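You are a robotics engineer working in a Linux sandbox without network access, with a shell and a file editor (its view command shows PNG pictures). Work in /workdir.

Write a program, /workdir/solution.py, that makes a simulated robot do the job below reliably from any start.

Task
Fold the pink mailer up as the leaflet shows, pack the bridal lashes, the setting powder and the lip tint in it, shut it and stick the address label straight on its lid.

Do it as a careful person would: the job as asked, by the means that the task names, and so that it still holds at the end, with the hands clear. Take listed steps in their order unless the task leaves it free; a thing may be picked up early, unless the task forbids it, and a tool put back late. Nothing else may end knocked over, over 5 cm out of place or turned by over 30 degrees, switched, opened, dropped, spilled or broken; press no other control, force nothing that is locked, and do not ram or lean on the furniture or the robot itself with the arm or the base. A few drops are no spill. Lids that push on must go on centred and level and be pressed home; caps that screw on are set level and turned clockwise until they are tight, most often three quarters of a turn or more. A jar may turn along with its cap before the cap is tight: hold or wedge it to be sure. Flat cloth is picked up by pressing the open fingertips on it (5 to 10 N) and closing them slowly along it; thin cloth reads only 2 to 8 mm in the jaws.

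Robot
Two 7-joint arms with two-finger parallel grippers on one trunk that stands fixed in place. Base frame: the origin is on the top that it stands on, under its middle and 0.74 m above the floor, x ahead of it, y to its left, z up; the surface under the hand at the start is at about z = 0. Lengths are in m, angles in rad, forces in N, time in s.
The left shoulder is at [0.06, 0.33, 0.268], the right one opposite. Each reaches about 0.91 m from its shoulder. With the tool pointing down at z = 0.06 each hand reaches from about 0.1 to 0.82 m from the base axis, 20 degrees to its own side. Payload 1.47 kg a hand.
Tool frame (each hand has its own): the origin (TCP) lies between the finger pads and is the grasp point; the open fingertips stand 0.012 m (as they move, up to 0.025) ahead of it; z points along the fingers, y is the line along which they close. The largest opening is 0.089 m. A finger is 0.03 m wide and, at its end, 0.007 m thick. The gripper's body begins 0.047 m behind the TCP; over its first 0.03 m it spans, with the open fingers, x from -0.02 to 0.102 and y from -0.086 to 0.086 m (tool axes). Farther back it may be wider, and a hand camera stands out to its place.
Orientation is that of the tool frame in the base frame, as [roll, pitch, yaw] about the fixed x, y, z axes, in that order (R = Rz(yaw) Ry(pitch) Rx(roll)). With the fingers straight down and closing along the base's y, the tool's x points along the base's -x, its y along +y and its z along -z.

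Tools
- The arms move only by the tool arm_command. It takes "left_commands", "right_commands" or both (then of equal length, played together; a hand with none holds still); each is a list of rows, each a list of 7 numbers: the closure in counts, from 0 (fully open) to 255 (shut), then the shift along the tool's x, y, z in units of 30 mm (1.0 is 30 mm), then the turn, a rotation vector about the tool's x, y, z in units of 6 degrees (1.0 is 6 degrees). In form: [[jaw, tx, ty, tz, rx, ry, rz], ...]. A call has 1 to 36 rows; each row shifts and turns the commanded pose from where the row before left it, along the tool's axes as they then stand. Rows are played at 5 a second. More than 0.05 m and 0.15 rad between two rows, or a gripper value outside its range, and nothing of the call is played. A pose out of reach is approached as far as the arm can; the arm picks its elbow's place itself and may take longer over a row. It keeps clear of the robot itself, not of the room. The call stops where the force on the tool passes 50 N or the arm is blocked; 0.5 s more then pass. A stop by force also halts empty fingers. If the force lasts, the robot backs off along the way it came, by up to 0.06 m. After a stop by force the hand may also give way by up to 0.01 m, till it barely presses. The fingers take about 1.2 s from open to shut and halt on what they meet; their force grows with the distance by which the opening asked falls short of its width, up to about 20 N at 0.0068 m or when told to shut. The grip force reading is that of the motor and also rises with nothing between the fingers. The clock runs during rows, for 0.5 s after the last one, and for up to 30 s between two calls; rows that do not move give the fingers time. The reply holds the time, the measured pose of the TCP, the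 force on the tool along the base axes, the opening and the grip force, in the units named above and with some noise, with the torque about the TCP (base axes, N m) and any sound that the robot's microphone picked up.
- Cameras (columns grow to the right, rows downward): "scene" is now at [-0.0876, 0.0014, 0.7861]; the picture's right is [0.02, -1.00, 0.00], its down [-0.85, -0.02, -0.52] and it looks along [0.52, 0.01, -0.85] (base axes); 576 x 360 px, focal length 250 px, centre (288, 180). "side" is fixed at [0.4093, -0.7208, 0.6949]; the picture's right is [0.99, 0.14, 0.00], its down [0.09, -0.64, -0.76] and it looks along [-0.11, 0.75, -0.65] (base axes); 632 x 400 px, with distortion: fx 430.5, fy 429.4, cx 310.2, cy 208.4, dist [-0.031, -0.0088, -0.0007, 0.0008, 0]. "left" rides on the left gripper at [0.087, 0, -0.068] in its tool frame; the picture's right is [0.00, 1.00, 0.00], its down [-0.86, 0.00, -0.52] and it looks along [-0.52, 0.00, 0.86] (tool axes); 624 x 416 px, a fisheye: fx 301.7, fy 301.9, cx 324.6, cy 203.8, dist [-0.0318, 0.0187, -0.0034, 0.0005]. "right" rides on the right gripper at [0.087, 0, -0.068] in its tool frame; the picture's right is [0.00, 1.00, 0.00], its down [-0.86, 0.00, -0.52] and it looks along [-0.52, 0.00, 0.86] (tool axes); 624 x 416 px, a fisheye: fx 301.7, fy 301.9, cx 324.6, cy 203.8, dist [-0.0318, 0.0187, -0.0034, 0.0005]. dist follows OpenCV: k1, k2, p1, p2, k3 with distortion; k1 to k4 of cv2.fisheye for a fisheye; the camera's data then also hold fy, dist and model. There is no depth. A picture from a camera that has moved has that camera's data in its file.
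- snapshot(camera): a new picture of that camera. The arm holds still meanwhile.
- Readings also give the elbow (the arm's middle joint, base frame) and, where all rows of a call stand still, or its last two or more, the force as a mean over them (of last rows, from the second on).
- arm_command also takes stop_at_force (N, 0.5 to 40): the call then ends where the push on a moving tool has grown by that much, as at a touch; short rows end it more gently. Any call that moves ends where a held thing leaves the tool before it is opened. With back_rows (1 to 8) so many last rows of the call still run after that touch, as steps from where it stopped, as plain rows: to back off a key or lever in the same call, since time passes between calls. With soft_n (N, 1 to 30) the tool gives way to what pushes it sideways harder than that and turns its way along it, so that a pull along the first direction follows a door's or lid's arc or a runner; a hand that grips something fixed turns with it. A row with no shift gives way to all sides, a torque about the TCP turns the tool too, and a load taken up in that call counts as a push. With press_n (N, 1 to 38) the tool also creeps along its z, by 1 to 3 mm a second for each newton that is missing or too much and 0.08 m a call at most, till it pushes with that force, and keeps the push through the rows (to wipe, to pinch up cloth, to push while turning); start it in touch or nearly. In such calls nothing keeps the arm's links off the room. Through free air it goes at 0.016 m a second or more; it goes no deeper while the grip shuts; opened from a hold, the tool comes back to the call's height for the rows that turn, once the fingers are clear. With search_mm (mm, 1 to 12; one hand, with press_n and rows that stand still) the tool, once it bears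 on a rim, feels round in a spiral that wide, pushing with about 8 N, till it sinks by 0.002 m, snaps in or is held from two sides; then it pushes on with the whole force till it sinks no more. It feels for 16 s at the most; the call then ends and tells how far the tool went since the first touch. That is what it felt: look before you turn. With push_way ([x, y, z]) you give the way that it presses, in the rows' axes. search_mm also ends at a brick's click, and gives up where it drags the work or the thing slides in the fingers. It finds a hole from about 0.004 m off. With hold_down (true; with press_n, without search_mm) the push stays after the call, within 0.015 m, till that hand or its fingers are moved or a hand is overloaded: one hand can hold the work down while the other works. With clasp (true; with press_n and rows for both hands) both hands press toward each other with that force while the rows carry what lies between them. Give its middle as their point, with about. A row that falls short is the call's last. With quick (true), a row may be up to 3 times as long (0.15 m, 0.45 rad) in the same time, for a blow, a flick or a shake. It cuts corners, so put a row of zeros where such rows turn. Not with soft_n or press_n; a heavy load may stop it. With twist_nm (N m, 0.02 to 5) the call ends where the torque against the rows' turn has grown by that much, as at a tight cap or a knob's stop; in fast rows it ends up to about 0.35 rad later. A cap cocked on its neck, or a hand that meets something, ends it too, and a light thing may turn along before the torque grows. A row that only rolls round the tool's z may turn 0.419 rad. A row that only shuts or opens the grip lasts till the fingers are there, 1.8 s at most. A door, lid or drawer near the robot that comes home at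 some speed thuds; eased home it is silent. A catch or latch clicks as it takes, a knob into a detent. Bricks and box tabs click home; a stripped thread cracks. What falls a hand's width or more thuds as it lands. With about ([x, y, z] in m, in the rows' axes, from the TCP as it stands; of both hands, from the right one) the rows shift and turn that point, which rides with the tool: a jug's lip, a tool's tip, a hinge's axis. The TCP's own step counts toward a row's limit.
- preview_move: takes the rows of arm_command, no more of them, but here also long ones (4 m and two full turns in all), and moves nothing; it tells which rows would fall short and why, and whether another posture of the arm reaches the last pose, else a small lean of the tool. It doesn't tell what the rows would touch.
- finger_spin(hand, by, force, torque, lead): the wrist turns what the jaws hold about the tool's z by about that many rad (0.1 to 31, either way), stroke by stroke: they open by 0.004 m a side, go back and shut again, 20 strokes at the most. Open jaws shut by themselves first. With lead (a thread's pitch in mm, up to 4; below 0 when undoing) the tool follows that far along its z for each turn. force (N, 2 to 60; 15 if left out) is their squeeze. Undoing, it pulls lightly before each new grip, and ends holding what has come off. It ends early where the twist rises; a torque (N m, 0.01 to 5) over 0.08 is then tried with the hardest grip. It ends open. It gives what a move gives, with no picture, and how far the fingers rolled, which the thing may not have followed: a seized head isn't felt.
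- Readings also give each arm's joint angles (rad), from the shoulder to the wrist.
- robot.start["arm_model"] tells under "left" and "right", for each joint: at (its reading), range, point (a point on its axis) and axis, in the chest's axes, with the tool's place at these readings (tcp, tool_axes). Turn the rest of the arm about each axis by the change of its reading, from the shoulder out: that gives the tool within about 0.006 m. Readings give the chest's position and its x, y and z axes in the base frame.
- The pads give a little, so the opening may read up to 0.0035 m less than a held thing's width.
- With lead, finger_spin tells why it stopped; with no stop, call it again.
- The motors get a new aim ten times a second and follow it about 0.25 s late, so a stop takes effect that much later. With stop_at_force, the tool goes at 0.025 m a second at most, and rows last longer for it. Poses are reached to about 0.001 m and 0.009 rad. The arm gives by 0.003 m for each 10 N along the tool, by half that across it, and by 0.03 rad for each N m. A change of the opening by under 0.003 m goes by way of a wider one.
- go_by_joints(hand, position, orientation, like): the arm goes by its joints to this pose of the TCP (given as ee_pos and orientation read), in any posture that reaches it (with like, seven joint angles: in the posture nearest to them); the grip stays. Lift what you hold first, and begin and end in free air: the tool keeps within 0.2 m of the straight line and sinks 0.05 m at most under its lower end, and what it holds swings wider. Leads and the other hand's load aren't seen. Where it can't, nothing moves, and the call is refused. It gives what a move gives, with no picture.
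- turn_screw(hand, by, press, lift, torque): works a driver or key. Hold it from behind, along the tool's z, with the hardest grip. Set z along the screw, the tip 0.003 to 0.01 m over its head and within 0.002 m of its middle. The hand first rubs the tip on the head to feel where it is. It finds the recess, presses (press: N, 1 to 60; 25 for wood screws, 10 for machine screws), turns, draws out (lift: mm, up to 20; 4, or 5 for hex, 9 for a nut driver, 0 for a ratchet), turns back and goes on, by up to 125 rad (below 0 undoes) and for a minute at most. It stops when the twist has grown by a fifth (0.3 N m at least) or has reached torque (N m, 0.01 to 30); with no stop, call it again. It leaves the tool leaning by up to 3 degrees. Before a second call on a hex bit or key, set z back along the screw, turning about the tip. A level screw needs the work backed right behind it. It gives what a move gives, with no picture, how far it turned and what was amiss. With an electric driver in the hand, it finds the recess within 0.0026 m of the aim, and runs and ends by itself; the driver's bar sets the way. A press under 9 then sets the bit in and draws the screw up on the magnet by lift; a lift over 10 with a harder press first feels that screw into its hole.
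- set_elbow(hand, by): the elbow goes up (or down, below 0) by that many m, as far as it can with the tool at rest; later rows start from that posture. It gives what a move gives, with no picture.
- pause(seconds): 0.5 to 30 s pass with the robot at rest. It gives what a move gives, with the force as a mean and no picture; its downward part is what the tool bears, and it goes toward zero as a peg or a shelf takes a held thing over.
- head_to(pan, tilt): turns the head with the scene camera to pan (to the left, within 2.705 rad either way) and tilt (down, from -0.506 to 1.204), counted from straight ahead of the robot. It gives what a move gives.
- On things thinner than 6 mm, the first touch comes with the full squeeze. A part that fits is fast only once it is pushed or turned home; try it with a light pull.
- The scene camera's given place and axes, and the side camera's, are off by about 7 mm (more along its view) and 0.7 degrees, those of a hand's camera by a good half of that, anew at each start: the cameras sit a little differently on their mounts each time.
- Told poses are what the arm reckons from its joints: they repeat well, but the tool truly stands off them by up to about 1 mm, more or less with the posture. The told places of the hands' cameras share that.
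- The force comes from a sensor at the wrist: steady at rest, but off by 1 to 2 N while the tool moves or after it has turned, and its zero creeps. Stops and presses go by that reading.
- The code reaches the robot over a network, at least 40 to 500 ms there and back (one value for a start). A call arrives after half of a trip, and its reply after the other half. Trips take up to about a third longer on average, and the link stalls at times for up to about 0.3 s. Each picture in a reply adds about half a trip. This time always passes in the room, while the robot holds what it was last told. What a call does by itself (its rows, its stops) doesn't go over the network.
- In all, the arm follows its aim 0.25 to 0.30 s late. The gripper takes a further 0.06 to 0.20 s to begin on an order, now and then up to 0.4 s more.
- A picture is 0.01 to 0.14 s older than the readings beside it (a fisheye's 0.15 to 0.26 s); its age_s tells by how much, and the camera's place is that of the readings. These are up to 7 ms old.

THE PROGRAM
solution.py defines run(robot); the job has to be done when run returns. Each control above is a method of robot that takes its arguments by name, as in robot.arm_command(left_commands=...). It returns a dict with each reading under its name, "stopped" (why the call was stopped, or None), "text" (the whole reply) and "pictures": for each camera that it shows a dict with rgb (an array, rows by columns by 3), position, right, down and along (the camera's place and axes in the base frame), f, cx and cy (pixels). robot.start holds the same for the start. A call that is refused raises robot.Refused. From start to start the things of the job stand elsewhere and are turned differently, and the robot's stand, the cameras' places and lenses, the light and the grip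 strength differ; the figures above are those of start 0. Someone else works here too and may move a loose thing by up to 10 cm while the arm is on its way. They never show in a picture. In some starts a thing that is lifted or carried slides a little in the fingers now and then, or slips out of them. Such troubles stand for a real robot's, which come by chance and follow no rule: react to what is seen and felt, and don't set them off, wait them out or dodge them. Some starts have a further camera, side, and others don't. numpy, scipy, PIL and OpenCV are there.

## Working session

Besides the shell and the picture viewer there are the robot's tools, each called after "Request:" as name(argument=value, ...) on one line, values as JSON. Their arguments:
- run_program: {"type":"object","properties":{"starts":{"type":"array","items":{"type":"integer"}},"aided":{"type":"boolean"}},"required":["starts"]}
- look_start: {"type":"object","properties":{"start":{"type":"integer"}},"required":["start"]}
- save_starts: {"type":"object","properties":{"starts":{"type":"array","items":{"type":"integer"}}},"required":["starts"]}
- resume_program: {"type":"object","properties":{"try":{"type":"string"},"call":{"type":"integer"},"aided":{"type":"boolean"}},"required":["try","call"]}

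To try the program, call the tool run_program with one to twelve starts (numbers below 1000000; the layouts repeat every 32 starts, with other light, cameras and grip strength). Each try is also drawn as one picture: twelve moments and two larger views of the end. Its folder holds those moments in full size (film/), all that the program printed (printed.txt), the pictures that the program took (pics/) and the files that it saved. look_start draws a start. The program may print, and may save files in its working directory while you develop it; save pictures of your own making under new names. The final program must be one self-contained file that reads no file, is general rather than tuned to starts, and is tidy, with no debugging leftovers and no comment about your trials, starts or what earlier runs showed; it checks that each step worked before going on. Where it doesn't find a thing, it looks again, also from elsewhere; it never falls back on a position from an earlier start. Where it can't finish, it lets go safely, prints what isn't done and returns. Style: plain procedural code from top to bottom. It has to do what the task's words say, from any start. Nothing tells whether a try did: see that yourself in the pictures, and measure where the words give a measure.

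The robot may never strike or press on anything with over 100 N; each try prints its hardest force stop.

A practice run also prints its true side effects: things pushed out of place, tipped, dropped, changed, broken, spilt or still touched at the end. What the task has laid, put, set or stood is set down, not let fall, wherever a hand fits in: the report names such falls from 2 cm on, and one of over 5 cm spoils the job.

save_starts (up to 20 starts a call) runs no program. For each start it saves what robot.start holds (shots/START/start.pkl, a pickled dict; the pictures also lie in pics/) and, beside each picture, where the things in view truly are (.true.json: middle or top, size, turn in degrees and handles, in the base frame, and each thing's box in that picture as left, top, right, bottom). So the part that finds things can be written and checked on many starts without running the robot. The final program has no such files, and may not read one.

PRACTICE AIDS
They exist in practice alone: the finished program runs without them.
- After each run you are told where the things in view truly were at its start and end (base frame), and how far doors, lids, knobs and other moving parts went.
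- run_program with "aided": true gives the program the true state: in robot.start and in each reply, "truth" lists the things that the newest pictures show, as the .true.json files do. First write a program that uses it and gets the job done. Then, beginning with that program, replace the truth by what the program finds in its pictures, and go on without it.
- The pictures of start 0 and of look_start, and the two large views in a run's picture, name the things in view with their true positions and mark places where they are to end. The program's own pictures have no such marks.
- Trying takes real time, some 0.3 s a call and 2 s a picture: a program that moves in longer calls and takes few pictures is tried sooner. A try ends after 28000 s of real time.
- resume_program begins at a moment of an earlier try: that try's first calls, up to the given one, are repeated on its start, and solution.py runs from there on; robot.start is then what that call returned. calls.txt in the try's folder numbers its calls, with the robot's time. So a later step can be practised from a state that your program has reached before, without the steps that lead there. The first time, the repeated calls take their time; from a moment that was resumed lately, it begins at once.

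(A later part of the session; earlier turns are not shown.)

View /workdir/tmp/a.png

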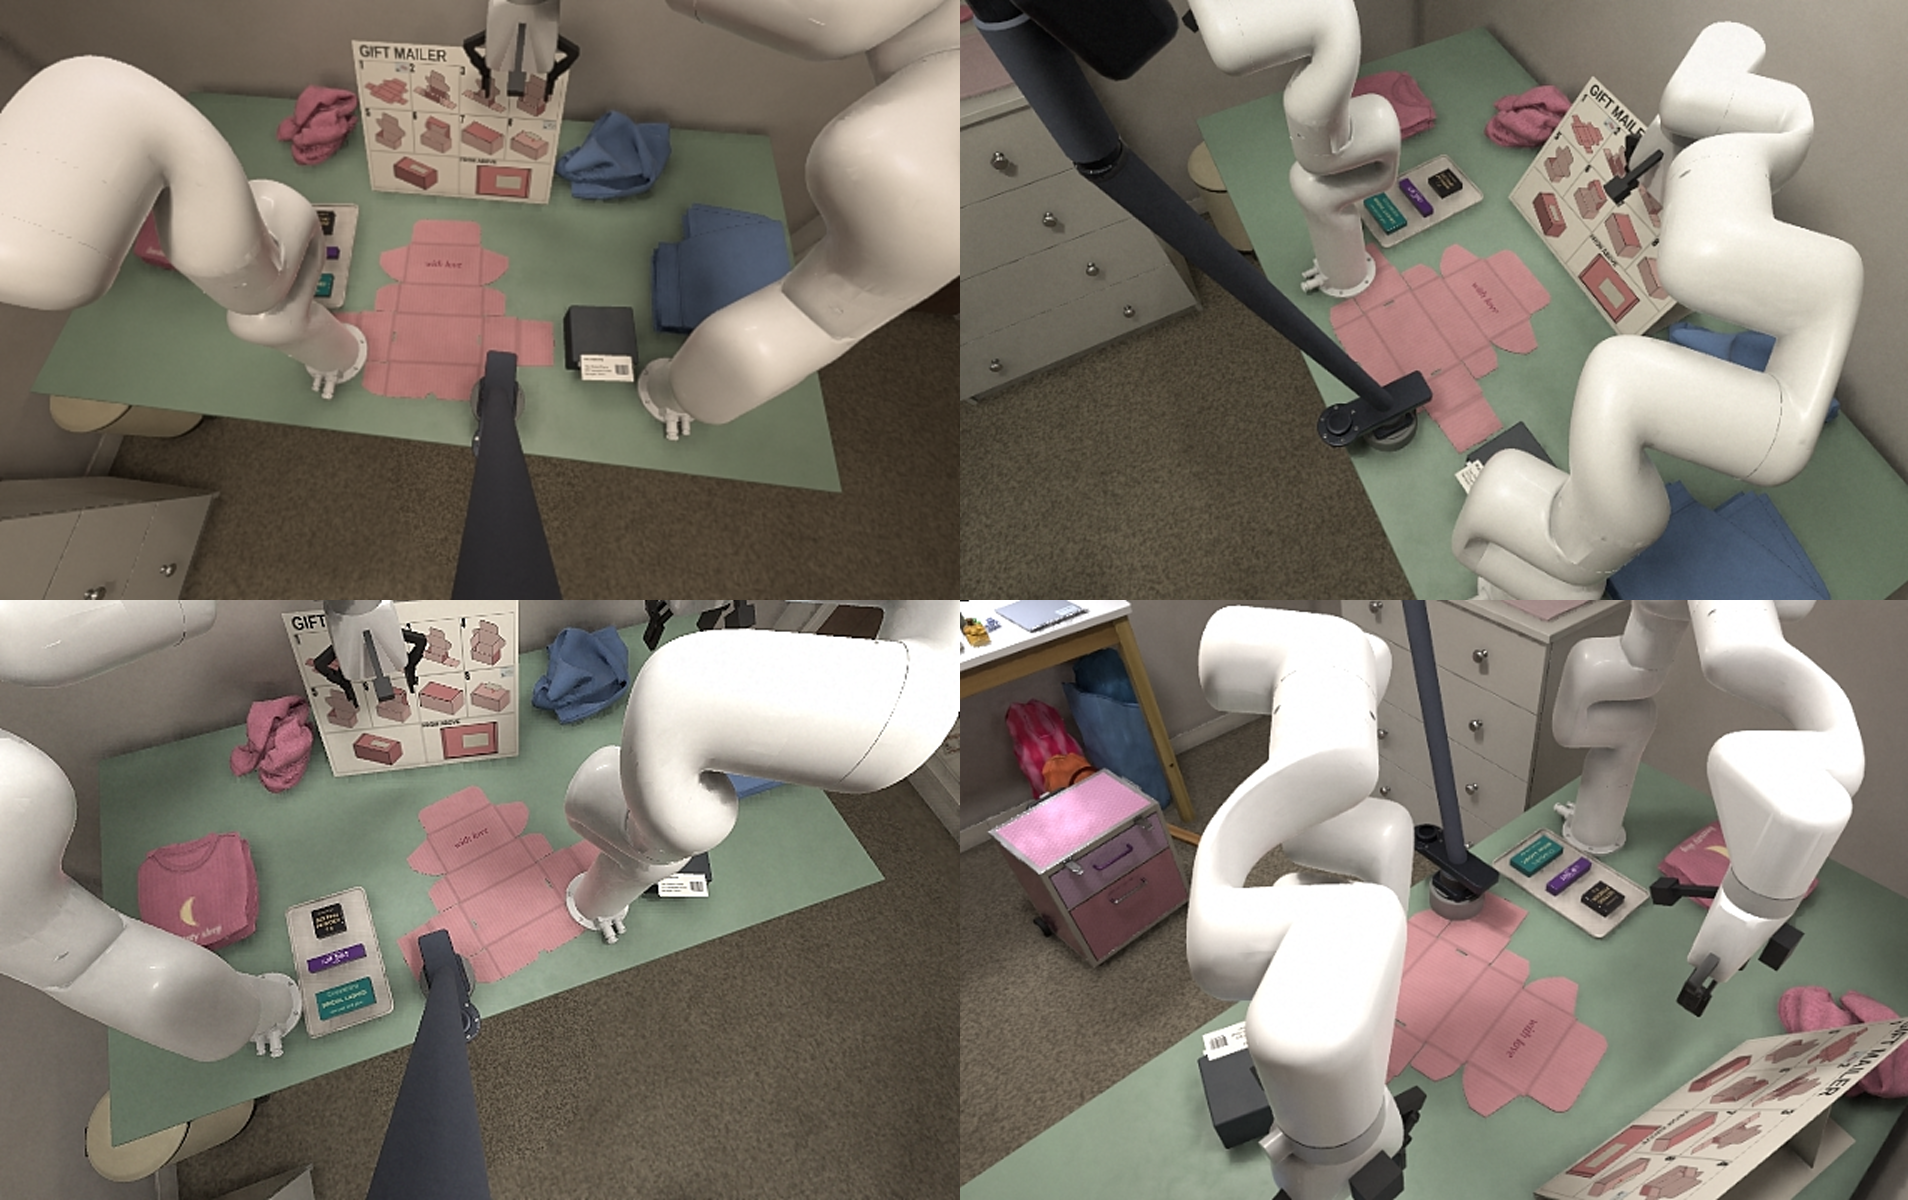

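```bash
cd /workdir && cat > tmp/t.py <<'E'
import pickle,numpy as np,cv2,json,glob
names={}
for s in range(32):
    T={}
    for f in glob.glob(f'shots/{s}/pics/*.true.json'):
        for t in json.load(open(f))['things']: T[t['name']]=t
    for n in T: names.setdefault(n,[]).append(s)
    if s in (6,):
        for n,t in T.items():
            t.pop('box',None);print(t)
for n in names: print(n,len(names[n]))
for s in range(32):
    d=pickle.load(open(f'shots/{s}/start.pkl','rb'))
    print(s,d['left_ee_pos'],d['right_ee_pos'],d['head pan, tilt'],[ (c,p['rgb'].shape[:2],p['f'],p.get('model')) for c,p in d['pictures'].items() if c in('scene','left')])
E
python3 tmp/t.py
```

```text
{'name': 'pink mailer', 'centre': [0.113, 0.135, 0.002], 'size': [0.186, 0.103, 0.003], 'yaw': -86.0, 'tilt': 0, 'foot_top_z': [0.0, 0.003]}
{'name': 'bridal lashes', 'centre': [0.197, 0.425, 0.013], 'size': [0.1, 0.05, 0.017], 'yaw': -85.0, 'tilt': 0, 'foot_top_z': [0.004, 0.021]}
{'name': 'pink mailer inside', 'top': [0.117, 0.135, 0.003], 'size': [0.142, 0.076], 'yaw': -86.0}
{'name': 'setting powder', 'centre': [0.352, 0.439, 0.013], 'size': [0.056, 0.056, 0.017], 'yaw': -85.0, 'tilt': 0, 'foot_top_z': [0.004, 0.021]}
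{'name': 'lip tint', 'centre': [0.274, 0.432, 0.014], 'size': [0.105, 0.024, 0.019], 'yaw': -85.0, 'tilt': 0, 'foot_top_z': [0.004, 0.023]}
{'name': 'address label', 'centre': [0.073, -0.189, 0.076], 'size': [0.089, 0.044, 0.0], 'yaw': -85.0, 'tilt': 0, 'foot_top_z': [0.075, 0.076]}
{'name': 'leaflet', 'centre': [0.557, 0.137, 0.133], 'size': [0.42, 0.193, 0.265], 'yaw': -89.0, 'tilt': 0, 'foot_top_z': [0.0, 0.265]}
{'name': 'pink mailer tuck flap', 'centre': [0.364, 0.151, 0.002], 'handles': [[0.387, 0.153, 0.002]], 'moves': 'turns', 'axis': [0.07, -1.0, 0.0], 'pivot': [0.333, 0.149, 0.002], 'now': -0.0, 'shut_open': [90.0, 0.0]}
{'name': 'folded pyjama top', 'centre': [0.322, 0.716, 0.01], 'size': [0.215, 0.244, 0.021], 'yaw': -91.0, 'tilt': 0, 'foot_top_z': [-0.002, 0.022]}
{'name': 'pink mailer right lid wing', 'centre': [0.29, 0.039, 0.002], 'handles': [[0.301, 0.013, 0.002]], 'moves': 'turns', 'axis': [-1.0, -0.07, 0.0], 'pivot': [0.287, 0.064, 0.002], 'now': 0.0, 'shut_open': [90.0, 0.0]}
{'name': 'pink mailer lid', 'centre': [0.283, 0.146, 0.002], 'moves': 'turns', 'axis': [0.07, -1.0, 0.0], 'pivot': [0.233, 0.143, 0.002], 'now': -0.0, 'shut_open': [90.0, 0.0]}
{'name': 'pink mailer right back ear', 'centre': [0.205, 0.028, 0.002], 'handles': [[0.202, 0.011, 0.002]], 'moves': 'turns', 'axis': [-1.0, -0.07, 0.0], 'pivot': [0.206, 0.051, 0.002], 'now': 0.0, 'shut_open': [90.0, 0.0]}
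{'name': 'shorts', 'centre': [0.608, -0.231, 0.028], 'corners': [[0.49, -0.126, 0.016], [0.513, -0.296, 0.036], [0.714, -0.362, 0.006], [0.718, -0.177, 0.018]], 'top_z': 0.091, 'own_corners': [[0.533, -0.239, 0.001], [0.623, -0.138, 0.002], [0.573, -0.181, 0.023], [0.707, -0.192, 0.001]], 'lies_open': 0.2, 'neck': [0.669, -0.177, 0.017]}
{'name': 'pink mailer back wall', 'centre': [0.199, 0.14, 0.002], 'moves': 'turns', 'axis': [0.07, -1.0, 0.0], 'pivot': [0.164, 0.138, 0.002], 'now': -0.0, 'shut_open': [90.0, 0.0]}
{'name': 'pink mailer left lid wing', 'centre': [0.275, 0.253, 0.002], 'handles': [[0.283, 0.28, 0.002]], 'moves': 'turns', 'axis': [1.0, 0.07, 0.0], 'pivot': [0.276, 0.228, 0.002], 'now': 0.0, 'shut_open': [90.0, 0.0]}
pink mailer 32
bridal lashes 32
pink mailer inside 32
setting powder 32
lip tint 32
address label 32
pink mailer right front ear 22
pink mailer front wall 22
pink mailer right outer wall 20
order tray 18
pink mailer right wall top 16
pink mailer left inner wall 15
pink mailer right inner wall 12
pink mailer left front ear 22
pink mailer left wall top 16
pink mailer right back ear 14
folded pyjama top 14
pink mailer left outer wall 18
pink mailer back wall 17
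leaflet 9
pink mailer tuck flap 9
pink mailer right lid wing 8
pink mailer lid 9
shorts 6
pink mailer left lid wing 8
folded shorts 3
pyjama top 2
pink mailer left back ear 12
label feeder 4
0 [0.4401, 0.1429, 0.2924] [0.3814, -0.2632, 0.3215] [0.019, 1.025] [('scene', (360, 576), 250.4, None), ('left', (416, 624), 301.7, 'fisheye')]
1 [0.4629, -0.0014, 0.3289] [0.0908, -0.7294, 0.3305] [-0.07, 1.084] [('scene', (360, 576), 291.8, None), ('left', (416, 624), 301.7, 'fisheye')]
2 [0.462, -0.0258, 0.3151] [0.4455, -0.4604, 0.2575] [-0.056, 1.126] [('scene', (360, 576), 284.1, None), ('left', (416, 624), 301.7, 'fisheye')]
3 [0.4525, 0.0953, 0.2487] [0.4502, -0.2202, 0.321] [0.216, 1.086] [('scene', (360, 576), 270.6, None), ('left', (416, 624), 301.7, 'fisheye')]
4 [0.4622, -0.0191, 0.2562] [0.0683, -0.7304, 0.2398] [-0.059, 1.004] [('scene', (360, 576), 224.6, None), ('left', (416, 624), 301.7, 'fisheye')]
5 [0.4628, 0.0023, 0.3229] [0.0784, -0.7303, 0.3022] [-0.162, 1.087] [('scene', (360, 576), 246.4, None), ('left', (416, 624), 301.7, 'fisheye')]
6 [0.0686, 0.7307, 0.2658] [0.4624, 0.0207, 0.3097] [0.119, 1.189] [('scene', (360, 576), 237.3, None), ('left', (416, 624), 301.7, 'fisheye')]
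7 [0.0682, 0.7301, 0.2777] [0.4985, 0.0227, 0.2513] [0.372, 1.211] [('scene', (360, 576), 231.0, None), ('left', (416, 624), 301.7, 'fisheye')]
8 [0.0682, 0.7304, 0.2834] [0.387, 0.0617, 0.3395] [0.567, 1.143] [('scene', (360, 576), 274.3, None), ('left', (416, 624), 301.7, 'fisheye')]
9 [0.4604, -0.0419, 0.2506] [0.3726, -0.5215, 0.3004] [-0.316, 1.251] [('scene', (360, 576), 239.9, None), ('left', (416, 624), 301.7, 'fisheye')]
10 [0.3862, 0.0635, 0.3463] [0.4303, -0.3417, 0.2625] [-0.079, 1.07] [('scene', (360, 576), 214.7, None), ('left', (416, 624), 301.7, 'fisheye')]
11 [0.3897, -0.0384, 0.3303] [0.3669, -0.4452, 0.3367] [-0.323, 1.253] [('scene', (360, 576), 221.8, None), ('left', (416, 624), 301.7, 'fisheye')]
12 [0.3704, 0.1264, 0.3271] [0.3567, -0.1607, 0.3231] [0.058, 1.079] [('scene', (360, 576), 280.9, None), ('left', (416, 624), 301.7, 'fisheye')]
13 [0.4627, 0.012, 0.2503] [0.5497, -0.3302, 0.216] [-0.126, 1.1] [('scene', (360, 576), 247.7, None), ('left', (416, 624), 301.7, 'fisheye')]
14 [0.4626, 0.0034, 0.2424] [0.0797, -0.7302, 0.3374] [-0.127, 1.147] [('scene', (360, 576), 261.6, None), ('left', (416, 624), 301.7, 'fisheye')]
15 [0.3753, 0.1125, 0.3155] [0.421, -0.1915, 0.2516] [0.169, 1.065] [('scene', (360, 576), 217.2, None), ('left', (416, 624), 301.7, 'fisheye')]
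16 [0.0683, 0.7305, 0.3466] [0.5494, -0.3302, 0.2158] [0.143, 1.201] [('scene', (360, 576), 259.9, None), ('left', (416, 624), 301.7, 'fisheye')]
17 [0.4947, 0.0337, 0.3287] [0.4352, -0.3101, 0.2571] [-0.105, 1.068] [('scene', (360, 576), 227.7, None), ('left', (416, 624), 301.7, 'fisheye')]
18 [0.0679, 0.7303, 0.3467] [0.3897, 0.0382, 0.2995] [0.365, 1.037] [('scene', (360, 576), 230.7, None), ('left', (416, 624), 301.7, 'fisheye')]
19 [0.0677, 0.7305, 0.2572] [0.3877, 0.0574, 0.3063] [0.585, 1.147] [('scene', (360, 576), 280.7, None), ('left', (416, 624), 301.7, 'fisheye')]
20 [0.3897, 0.0346, 0.2757] [0.3525, -0.3006, 0.3229] [0.024, 1.154] [('scene', (360, 576), 290.4, None), ('left', (416, 624), 301.7, 'fisheye')]
21 [0.5019, -0.0079, 0.2705] [0.1146, -0.727, 0.2946] [-0.094, 1.087] [('scene', (360, 576), 286.3, None), ('left', (416, 624), 301.7, 'fisheye')]
22 [0.4597, 0.0486, 0.259] [0.3542, -0.2964, 0.3455] [-0.087, 1.08] [('scene', (360, 576), 242.7, None), ('left', (416, 624), 301.7, 'fisheye')]
23 [0.3893, -0.0422, 0.3258] [0.3556, -0.5066, 0.3466] [-0.543, 1.216] [('scene', (360, 576), 246.6, None), ('left', (416, 624), 301.7, 'fisheye')]
24 [0.4631, 0.0044, 0.3431] [0.3879, -0.3076, 0.3358] [0.089, 1.136] [('scene', (360, 576), 254.3, None), ('left', (416, 624), 301.7, 'fisheye')]
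25 [0.5205, 0.015, 0.3207] [0.0806, -0.73, 0.2904] [-0.033, 1.114] [('scene', (360, 576), 271.8, None), ('left', (416, 624), 301.7, 'fisheye')]
26 [0.3763, 0.1081, 0.3305] [0.4209, -0.3292, 0.2385] [0.171, 1.086] [('scene', (360, 576), 262.4, None), ('left', (416, 624), 301.7, 'fisheye')]
27 [0.4628, -0.0187, 0.3192] [0.0677, -0.7302, 0.3046] [-0.105, 1.035] [('scene', (360, 576), 262.0, None), ('left', (416, 624), 301.7, 'fisheye')]
28 [0.4561, 0.08, 0.2425] [0.4391, -0.3018, 0.2548] [0.106, 1.122] [('scene', (360, 576), 264.6, None), ('left', (416, 624), 301.7, 'fisheye')]
29 [0.4635, 0.0015, 0.2558] [0.4141, -0.4883, 0.2802] [-0.653, 1.201] [('scene', (360, 576), 256.4, None), ('left', (416, 624), 301.7, 'fisheye')]
30 [0.4627, -0.0061, 0.2637] [0.2063, -0.703, 0.3008] [0.021, 1.082] [('scene', (360, 576), 263.1, None), ('left', (416, 624), 301.7, 'fisheye')]
31 [0.3844, 0.0737, 0.291] [0.3921, -0.2457, 0.282] [0.075, 1.021] [('scene', (360, 576), 233.4, None), ('left', (416, 624), 301.7, 'fisheye')]
```

```bash
cd /workdir && mkdir -p dev && cat > dev/base.py <<'E'
import numpy as np
import cv2
from scipy.spatial.transform import Rotation as Rot

S = {}

def take(r):
    S['r'] = r
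    if 'truth' in r:
        for t in (r['truth']['things'] if isinstance(r['truth'], dict) else r['truth']):
            S.setdefault('T', {})[t['name']] = t
    return r

def pose(h):
    r = S['r']
    return np.array(r[h + '_ee_pos']), Rot.from_euler('xyz', r[h + '_orientation']).as_matrix()

def rows_to(p0, R0, p1, R1, jaw, step=0.045, turn=0.14, n=None):
    rv = Rot.from_matrix(R0.T @ R1).as_rotvec()
    n = n or max(1, int(np.ceil(max(np.linalg.norm(p1 - p0) / step, np.linalg.norm(rv) / turn))))
    rows = []
    for i in range(n):
        R = R0 @ Rot.from_rotvec(rv * i / n).as_matrix()
        rows.append([jaw] + list(R.T @ (p1 - p0) / n / 0.03) + list(np.degrees(rv / n) / 6))
    return rows

def move(robot, h, p, R=None, jaw=0, step=0.045, **kw):
    p0, R0 = pose(h)
    rows = rows_to(p0, R0, np.array(p, float), R0 if R is None else R, jaw, step)
    for i in range(0, len(rows), 36):
        r = take(robot.arm_command(**{h + '_commands': [[float(x) for x in w] for w in rows[i:i + 36]]}, **kw))
        if r['stopped']:
            print('stopped', r['stopped']); break
    return r

DOWN = np.diag([-1.0, 1.0, -1.0])
def rot(ax, deg):
    return Rot.from_euler(ax, deg, degrees=True).as_matrix()
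E
cat > dev/e1.py <<'E'
def run(robot):
    take(robot.start)
    print([x for x in dir(robot) if not x.startswith('_')])
    print(type(robot.start['truth']))
    R = rot('y', -42) @ DOWN
    r = move(robot, 'right', [0.36, 0.137, 0.28], R)
    print(r['text']); print(r.keys(), r['pictures'].keys())
    r = robot.snapshot(camera='right')
    print(r['text']); print(r.keys(), r['pictures'].keys())
    for y in (0.27, 0.18, 0.09, 0.0):
        move(robot, 'right', [0.49, y, 0.315], R)
        robot.snapshot(camera='right')
    for y in (0.0, 0.09, 0.18, 0.27):
        move(robot, 'right', [0.455, y, 0.235], R)
        robot.snapshot(camera='right')
    for y in (0.22, 0.05):
        move(robot, 'right', [0.41, y, 0.17], R)
        robot.snapshot(camera='right')
E
cat dev/base.py dev/e1.py > solution.py
```

```text
(no output)
```

Request:
run_program(starts=[6], aided=true)

```text
start 6: the program ran to its end; ended at 17 s after 22 calls; force stops 0; side effects: none; picture: runs/004_start6/film.png
truly, at the start (base frame, m): pink mailer middle [0.113, 0.135, 0.002], turned -86.0 degrees; bridal lashes middle [0.197, 0.425, 0.013], turned -85.0 degrees; pink mailer inside top [0.117, 0.135, 0.003], turned -86.0 degrees; setting powder middle [0.352, 0.439, 0.013], turned -85.0 degrees; lip tint middle [0.274, 0.432, 0.014], turned -85.0 degrees; address label middle [0.073, -0.189, 0.076], turned -85.0 degrees; leaflet middle [0.557, 0.137, 0.133], turned -89.0 degrees; pink mailer tuck flap middle [0.364, 0.151, 0.002], turned to -0.0 degrees (shut 90.0, open 0.0); folded pyjama top middle [0.325, 0.722, 0.031], turned -90.0 degrees; pink mailer right lid wing middle [0.29, 0.039, 0.002], turned to 0.0 degrees (shut 90.0, open 0.0); folded pyjama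 top middle [0.322, 0.716, 0.01], turned -91.0 degrees; pink mailer lid middle [0.283, 0.146, 0.002], turned to -0.0 degrees (shut 90.0, open 0.0); pink mailer right back ear middle [0.205, 0.028, 0.002], turned to 0.0 degrees (shut 90.0, open 0.0); shorts middle [0.608, -0.231, 0.028], its own corners (two of the hem, then the upper outer ends) [[0.533, -0.239, 0.001], [0.623, -0.138, 0.002], [0.573, -0.181, 0.023], [0.707, -0.192, 0.001]], the middle of its top edge [0.669, -0.177, 0.017], 20% lying open; pink mailer back wall middle [0.199, 0.14, 0.002], turned to -0.0 degrees (shut 90.0, open 0.0); pink mailer left lid wing middle [0.275, 0.253, 0.002], turned to 0.0 degrees (shut 90.0, open 0.0)
truly, at the end (base frame, m): pink mailer middle [0.113, 0.135, 0.002], turned -86.0 degrees; bridal lashes middle [0.197, 0.425, 0.013], turned -85.0 degrees; pink mailer inside top [0.117, 0.135, 0.003], turned -86.0 degrees; setting powder middle [0.352, 0.439, 0.013], turned -85.0 degrees; lip tint middle [0.274, 0.432, 0.014], turned -85.0 degrees; address label middle [0.073, -0.189, 0.076], turned -85.0 degrees; leaflet middle [0.557, 0.137, 0.133], turned -89.0 degrees; pink mailer tuck flap middle [0.364, 0.151, 0.002], turned to -0.0 degrees (shut 90.0, open 0.0); pink mailer right lid wing middle [0.29, 0.039, 0.002], turned to 0.0 degrees (shut 90.0, open 0.0); pink mailer lid middle [0.283, 0.146, 0.002], turned to -0.0 degrees (shut 90.0, open 0.0); pink mailer right back ear middle [0.205, 0.028, 0.002], turned to 0.0 degrees (shut 90.0, open 0.0); pink mailer back wall middle [0.199, 0.14, 0.002], turned to -0.0 degrees (shut 90.0, open 0.0); pink mailer left lid wing middle [0.275, 0.253, 0.002], turned to 0.0 degrees (shut 90.0, open 0.0); pink mailer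 right outer wall middle [0.122, 0.007, 0.002], turned to -0.0 degrees (shut 90.0, open 0.0); pink mailer right wall top middle [0.124, -0.031, 0.002], turned to -0.0 degrees (shut 90.0, open 0.0); pink mailer left back ear middle [0.19, 0.253, 0.002], turned to 0.0 degrees (shut 90.0, open 0.0)
truly, parts that move: pink mailer tuck flap turns from 90 (shut) to 0 (open) degrees: -0 at the start, -0 to -0 on the way, -0 at the end; pink mailer right lid wing turns from 90 (shut) to 0 (open) degrees: 0 at the start, 0 to 0 on the way, 0 at the end; pink mailer lid turns from 90 (shut) to 0 (open) degrees: -0 at the start, -0 to -0 on the way, -0 at the end; pink mailer right back ear turns from 90 (shut) to 0 (open) degrees: 0 at the start, 0 to 0 on the way, 0 at the end; pink mailer back wall turns from 90 (shut) to 0 (open) degrees: -0 at the start, -0 to -0 on the way, -0 at the end; pink mailer left lid wing turns from 90 (shut) to 0 (open) degrees: 0 at the start, 0 to 0 on the way, 0 at the end; pink mailer left back ear turns from 90 (shut) to 0 (open) degrees: 0 at the start, 0 to 0 on the way, 0 at the end; pink mailer right outer wall turns from 90 (shut) to 0 (open) degrees: -0 at the start, -0 to -0 on the way, -0 at the end
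['Refused', 'start']
<class 'list'>
time_s: 1.8
left_ee_pos: [0.0685, 0.7306, 0.2657]
left_orientation: [3.14, 0.0, -3.142]
left_force: [-0.2, 0.0, 0.0]
left_ft_torque: [0.0, -0.03, 0.0]
left_opening: 0.0888
left_grasp_force: 0.1
left_joint angles: [-1.515, -0.253, -0.031, 2.196, -0.009, 1.197, 1.599]
left_elbow: [0.0572, 0.307, 0.5649]
right_ee_pos: [0.3605, 0.1369, 0.2803]
right_orientation: [3.14, 0.734, 3.142]
right_force: [0.1, -0.4, 0.2]
right_ft_torque: [0.04, 0.01, 0.03]
right_opening: 0.0888
right_grasp_force: 0.0
right_joint angles: [0.86, 0.086, 0.379, 1.963, -0.88, 1.019, -1.454]
right_elbow: [0.093, -0.262, 0.556]
right joints allow a turn about the tool's z of: [4.538, -1.571]
chest position: [-0.0, -0.0, 0.2681]
chest axes: [[1.0, 0.0, 0.0], [0.0, 1.0, 0.0], [0.0, 0.0, 1.0]]
head pan, tilt: [0.119, 1.189]
dict_keys(['stopped', 'text', 'time_s', 'left_ee_pos', 'left_orientation', 'left_force', 'left_ft_torque', 'left_opening', 'left_grasp_force', 'left_joint angles', 'left_elbow', 'right_ee_pos', 'right_orientation', 'right_force', 'right_ft_torque', 'right_opening', 'right_grasp_force', 'right_joint angles', 'right_elbow', "right joints allow a turn about the tool's z of", 'chest position', 'chest axes', 'head pan, tilt', 'truth', 'pictures']) dict_keys([])
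taken
dict_keys(['stopped', 'text', 'taken', 'truth', 'pictures']) dict_keys(['right'])
```

```bash
cd /workdir && ls -R runs/004_start6 | head -70; cat runs/004_start6/calls.txt | head; cat > tmp/grid.py <<'E'
import sys,cv2,numpy as np
# usage: grid.py out cols scale rot files...
out,cols,sc,rot=sys.argv[1],int(sys.argv[2]),float(sys.argv[3]),int(sys.argv[4])
ims=[]
for f in sys.argv[5:]:
    im=cv2.imread(f)
    if rot: im=im[::-1,::-1].copy()
    im=cv2.resize(im,None,fx=sc,fy=sc,interpolation=cv2.INTER_CUBIC if sc>1 else cv2.INTER_AREA)
    cv2.putText(im,f.split('/')[-1][:-4],(4,14),0,0.5,(0,255,255),1)
    ims.append(im)
H=max(i.shape[0] for i in ims);W=max(i.shape[1] for i in ims)
rows=(len(ims)+cols-1)//cols
M=np.zeros((rows*H,cols*W,3),np.uint8)
for k,i in enumerate(ims): M[k//cols*H:k//cols*H+i.shape[0],k%cols*W:k%cols*W+i.shape[1]]=i
cv2.imwrite(out,M)
E
python3 tmp/grid.py tmp/a.png 3 1 1 runs/004_start6/pics/*right.png
```

```text
runs/004_start6:
calls.txt
film
film.png
pics
printed.txt
solution.py

runs/004_start6/film:
00_0s.png
01_0s.png
02_6s.png
03_6s.png
04_6s.png
05_11s.png
06_11s.png
07_17s.png
08_17s.png
09_17s.png
10_17s.png
11_17s.png

runs/004_start6/pics:
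000_left.json
000_left.png
000_right.json
000_right.png
000_scene.json
000_scene.png
000_side.json
000_side.png
002_right.json
002_right.png
004_right.json
004_right.png
007_right.json
007_right.png
009_right.json
009_right.png
011_right.json
011_right.png
013_right.json
013_right.png
016_right.json
016_right.png
018_right.json
018_right.png
020_right.json
020_right.png
022_right.json
022_right.png
025_right.json
025_right.png
1 1.8 s arm_command
2 1.9 s snapshot
3 3.6 s arm_command
4 3.6 s snapshot
5 5.5 s arm_command
6 5.6 s snapshot
7 6.8 s arm_command
8 6.9 s snapshot
9 8.3 s arm_command
10 8.4 s snapshot
```

View /workdir/tmp/a.png

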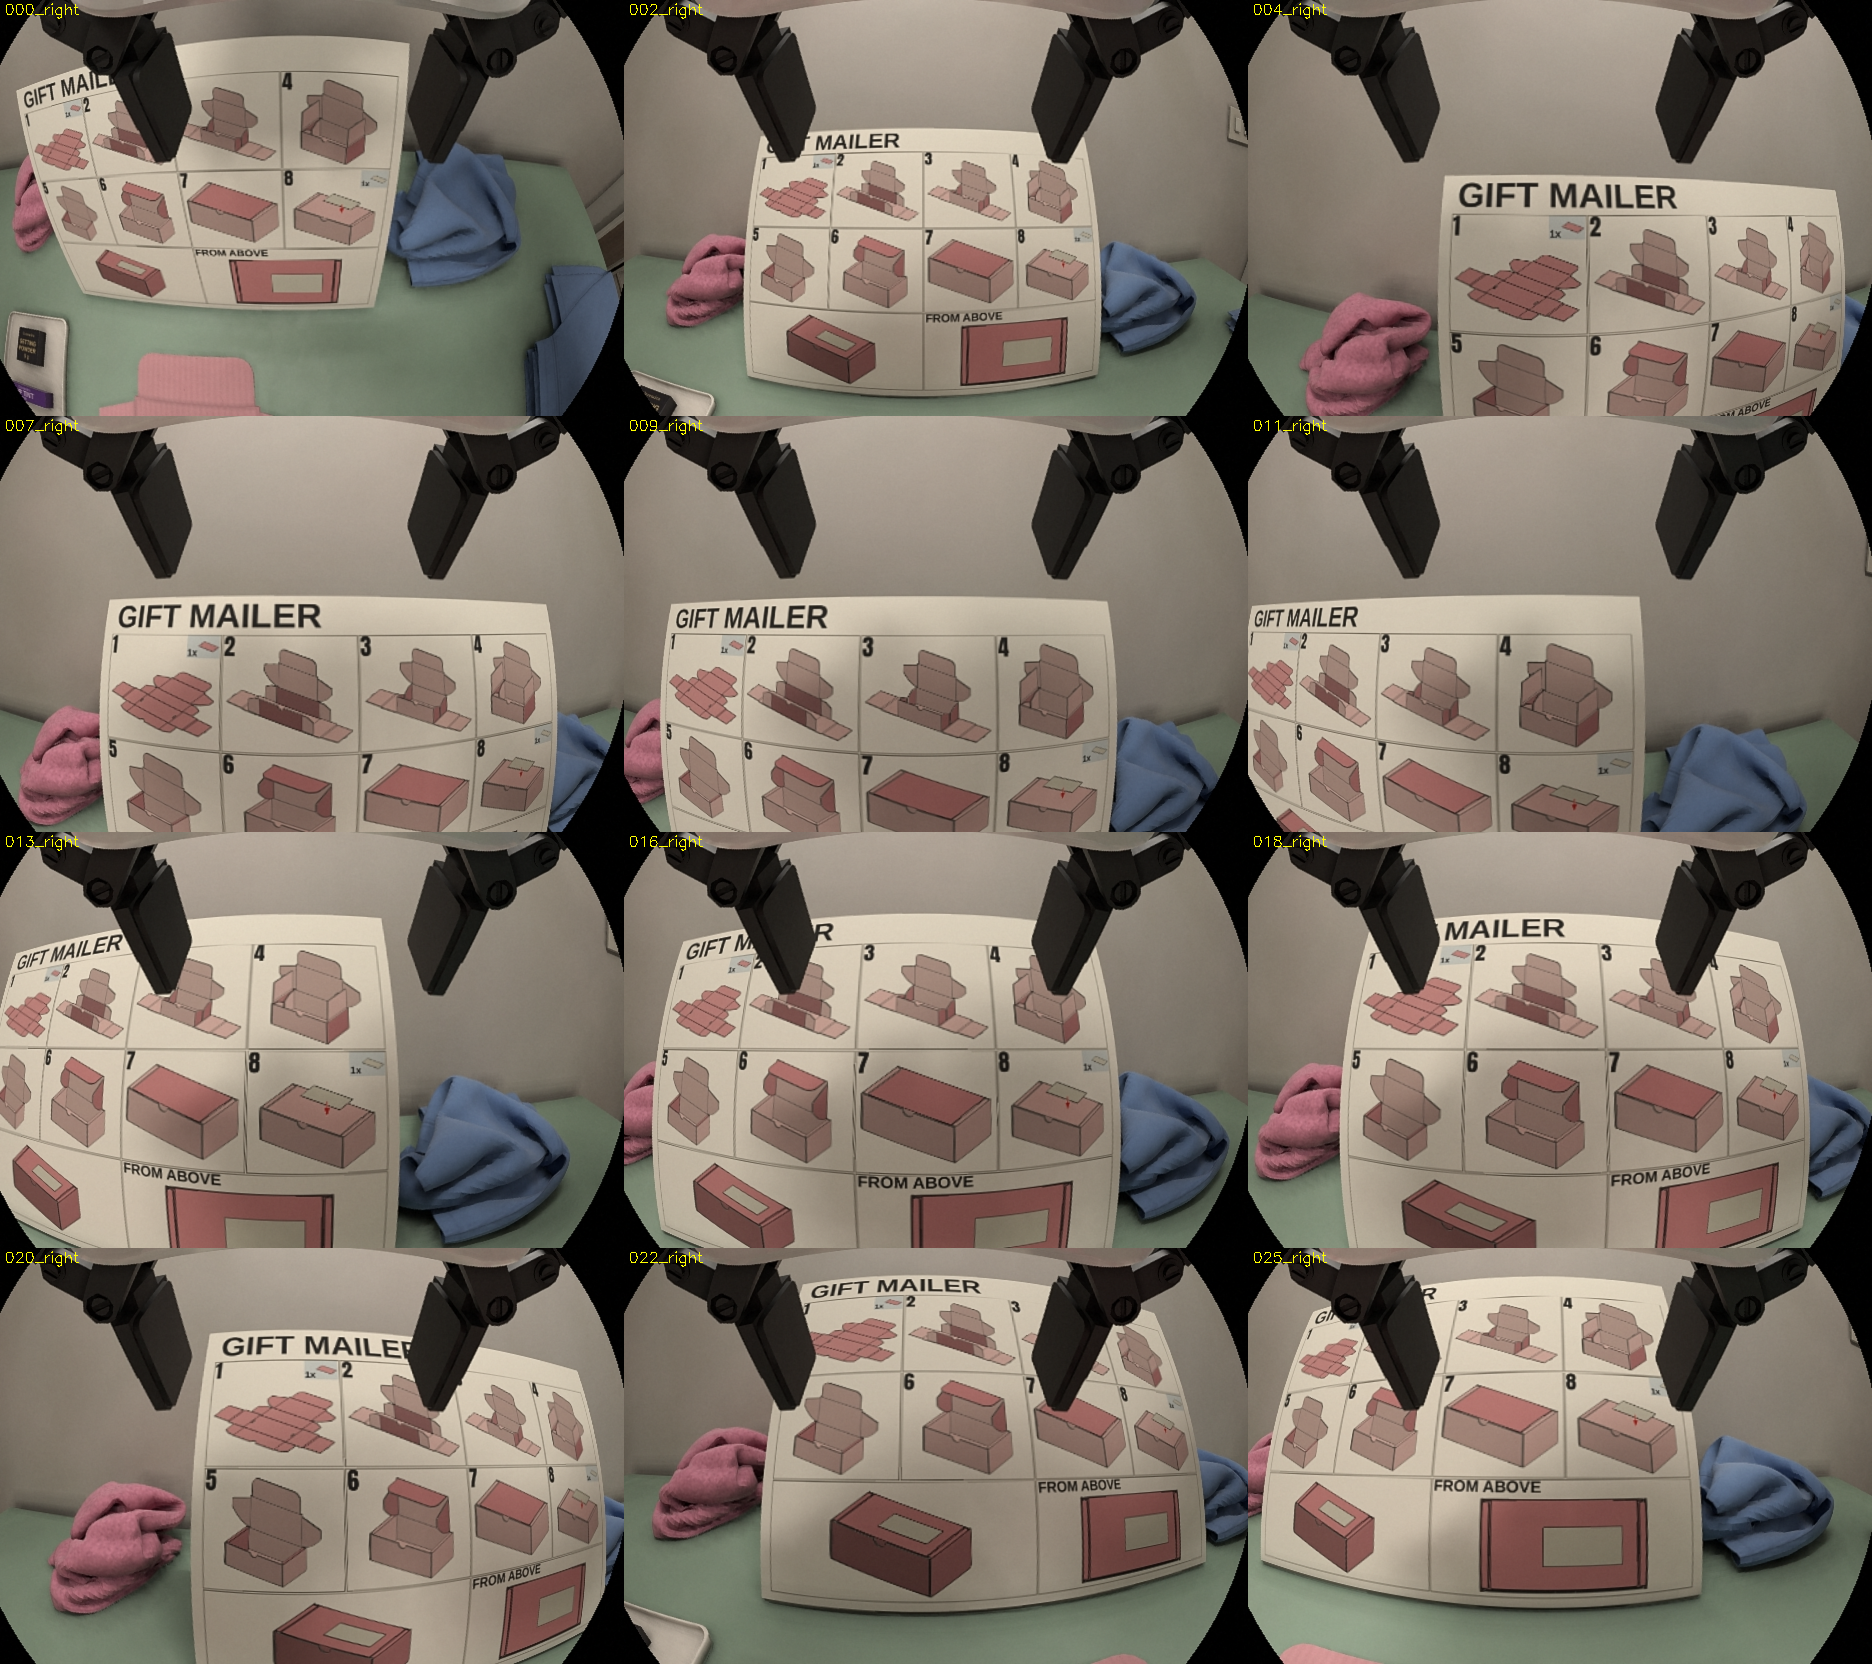

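```bash
cd /workdir && python3 -c "
import cv2,numpy as np
def L(n): return cv2.imread(f'runs/004_start6/pics/{n}_right.png')[::-1,::-1]
c=[L('004')[210:340,200:345],L('007')[215:345,215:360],L('009')[215:345,230:375],L('011')[215:345,250:395],L('020')[215:345,195:340],L('020')[215:345,335:480],L('016')[215:345,235:380],L('013')[215:345,245:390]]
c=[cv2.resize(x,None,fx=3.2,fy=3.2,interpolation=cv2.INTER_CUBIC) for x in c]
cv2.imwrite('tmp/a.png',np.vstack([np.hstack(c[:4]),np.hstack(c[4:])]))
"
```

```text
(no output)
```

View /workdir/tmp/a.png

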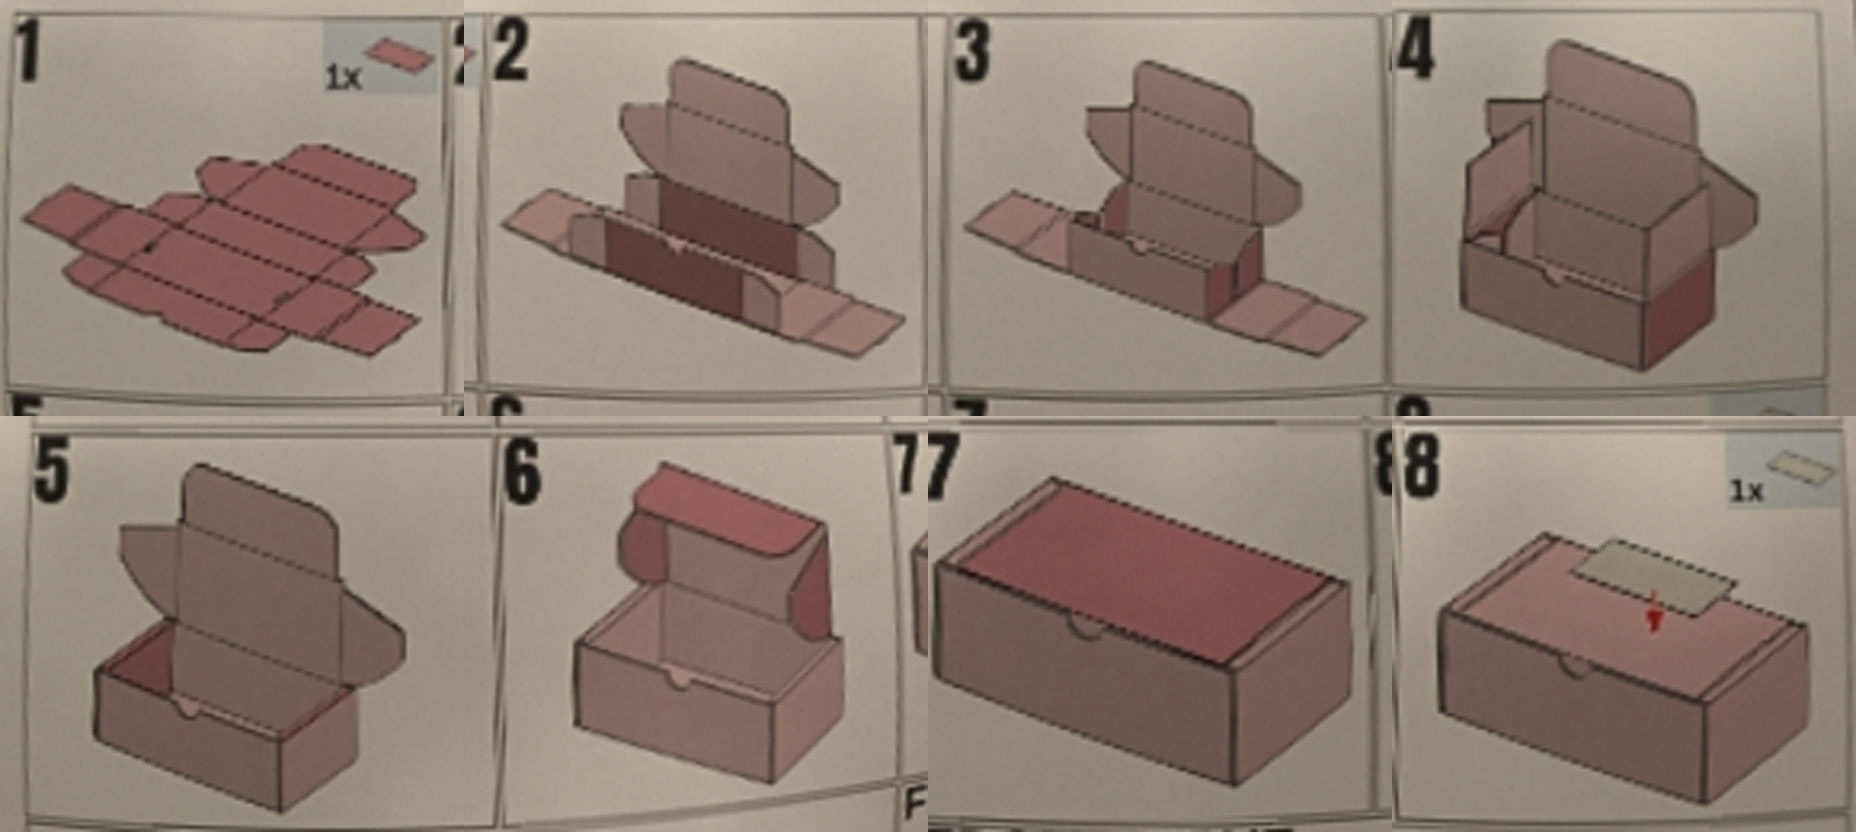

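View /workdir/runs/004_start6/film.png

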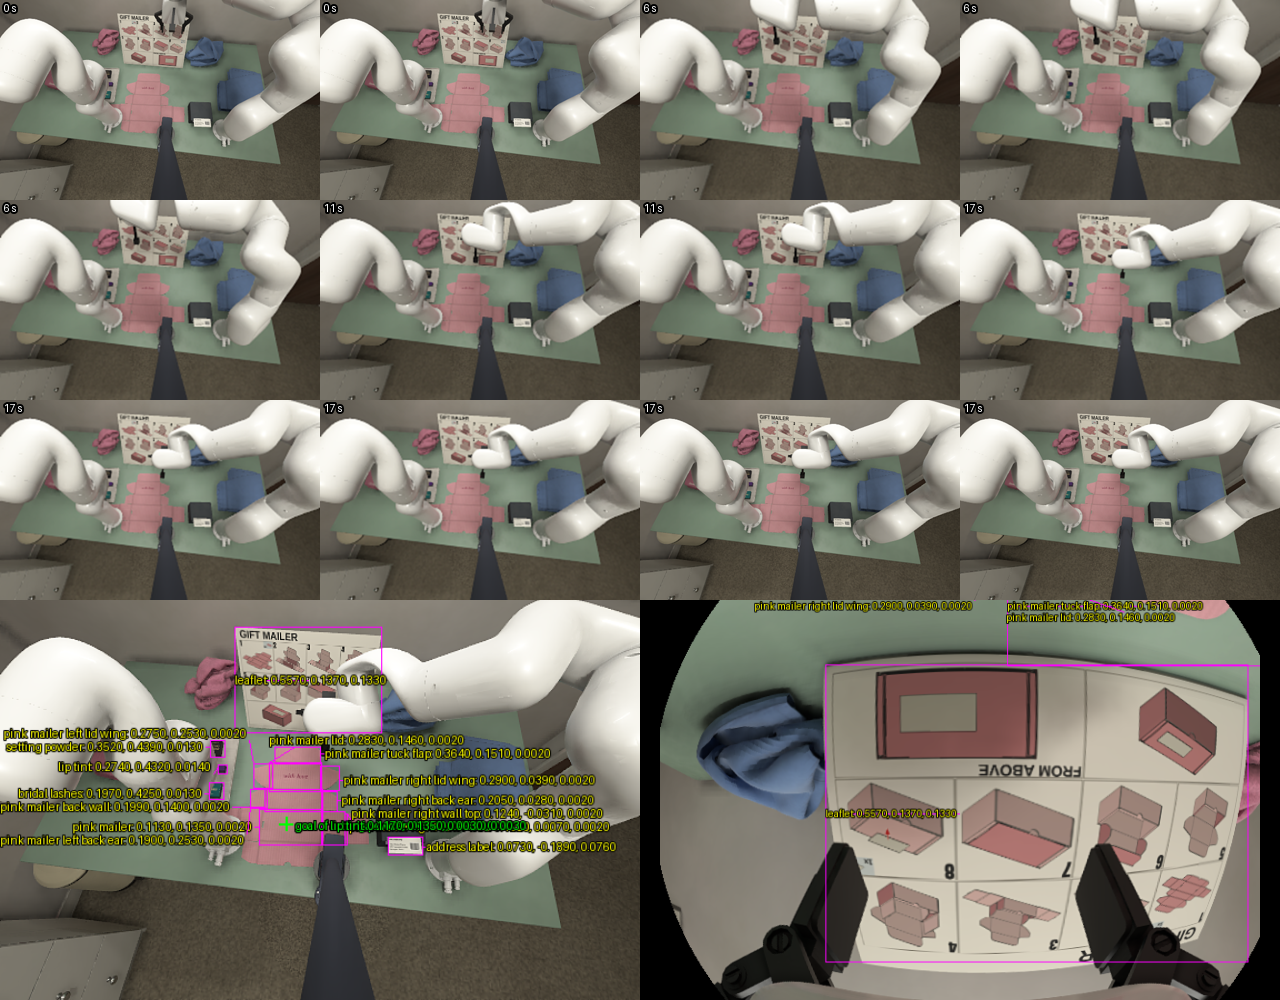

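```bash
cd /workdir && cat > tmp/t.py <<'E'
import pickle,numpy as np,cv2,json,glob
acc={}
for s in range(32):
    T={}
    for f in glob.glob(f'shots/{s}/pics/*.true.json'):
        for t in json.load(open(f))['things']: T[t['name']]=t
    m=T['pink mailer'];c=np.array(m['centre']);a=np.radians(m['yaw'])
    # refine the yaw
    num=[];
    for n,off in (('right inner wall',0),('left inner wall',np.pi),('right wall top',0),('left wall top',np.pi),('right outer wall',0),('left outer wall',np.pi),('front wall',-np.pi/2),('back wall',np.pi/2),('lid',np.pi/2),('tuck flap',np.pi/2)):
        if 'pink mailer '+n in T:
            d=np.array(T['pink mailer '+n]['centre'])-c
            e=(np.arctan2(d[1],d[0])-off-a+np.pi)%(2*np.pi)-np.pi
            num.append((e,d@d))
    num=np.array(num);a+=(num[:,0]*num[:,1]).sum()/num[:,1].sum()
    R=np.array([[np.cos(a),np.sin(a),0],[-np.sin(a),np.cos(a),0],[0,0,1]])
    c[2]=0
    for n,t in T.items():
        if 'pivot' in t:
            acc.setdefault(n,[]).append(np.r_[R@(np.array(t['pivot'])-c),R@(np.array(t['centre'])-c),R@(np.array(t.get('handles',[c])[0])-c)])
    print(s,np.round(c[:2],3),round(np.degrees(a),1),[ (n[:6],np.round(R@(np.array(T[n]['centre'])-c),3)[:2].tolist(),round((T[n]['yaw']-np.degrees(a)+180)%360-180)) for n in ('address label','lip tint','leaflet','label feeder') if n in T], T.get('label feeder',{}).get('size'))
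np.set_printoptions(suppress=True,precision=1,linewidth=150)
for n in sorted(acc): print(n.ljust(32),np.mean(acc[n],0)*1000)
E
python3 tmp/t.py
```

```text
0 [0.304 0.05 ] 93.7 [('addres', [0.335, -0.03], -15), ('lip ti', [-0.336, 0.027], -5)] None
1 [ 0.281 -0.053] 102.6 [('addres', [0.311, -0.189], -42), ('lip ti', [-0.325, 0.056], -14)] None
2 [ 0.22  -0.011] 83.2 [('addres', [0.391, -0.019], 43), ('lip ti', [-0.372, -0.155], -82)] None
3 [0.274 0.045] 69.0 [('addres', [0.355, 0.105], 21), ('lip ti', [-0.303, -0.14], 21)] None
4 [ 0.241 -0.079] 63.1 [('addres', [0.402, 0.103], 7), ('lip ti', [-0.264, -0.195], 127)] None
5 [ 0.275 -0.071] 62.4 [('addres', [0.381, 0.05], 32), ('lip ti', [-0.272, -0.162], 29)] None
6 [0.113 0.135] -86.4 [('addres', [0.321, -0.06], 1), ('lip ti', [-0.286, 0.18], 1), ('leafle', [0.026, 0.443], -3)] None
7 [0.085 0.156] -98.2 [('addres', [0.315, 0.056], 35), ('lip ti', [-0.382, -0.028], 10), ('leafle', [-0.156, 0.485], 5)] None
8 [0.119 0.165] -79.2 [('addres', [0.3, -0.165], -12), ('lip ti', [-0.322, 0.05], -13), ('leafle', [0.058, 0.456], -11)] None
9 [ 0.108 -0.166] -79.1 [('addres', [0.277, -0.141], -31), ('lip ti', [-0.348, 0.066], -11), ('leafle', [0.036, 0.466], -21)] None
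10 [0.292 0.07 ] 112.0 [('addres', [0.3, -0.17], -8), ('lip ti', [-0.428, 0.088], 70)] None
11 [ 0.076 -0.174] -88.8 [('addres', [0.292, -0.085], -17), ('lip ti', [-0.363, 0.035], -1), ('leafle', [-0.027, 0.458], 4), ('label ', [0.311, -0.027], -17)] [0.12, 0.118, 0.075]
12 [0.299 0.085] 109.9 [('addres', [0.238, -0.199], -23), ('lip ti', [-0.352, 0.13], -20)] None
13 [0.26  0.021] 75.1 [('addres', [0.297, 0.062], 32), ('lip ti', [-0.349, -0.095], 16)] None
14 [ 0.222 -0.029] 116.0 [('addres', [0.318, -0.229], -8), ('lip ti', [-0.362, 0.101], 76)] None
15 [0.312 0.064] 109.1 [('addres', [0.302, -0.187], 5), ('lip ti', [-0.33, 0.13], -19)] NoneTraceback (most recent call last):
  File "/workdir/tmp/t.py", line 15, in <module>
    num=np.array(num);a+=(num[:,0]*num[:,1]).sum()/num[:,1].sum()
                          ~~~^^^^^
IndexError: too many indices for array: array is 1-dimensional, but 2 were indexed
```

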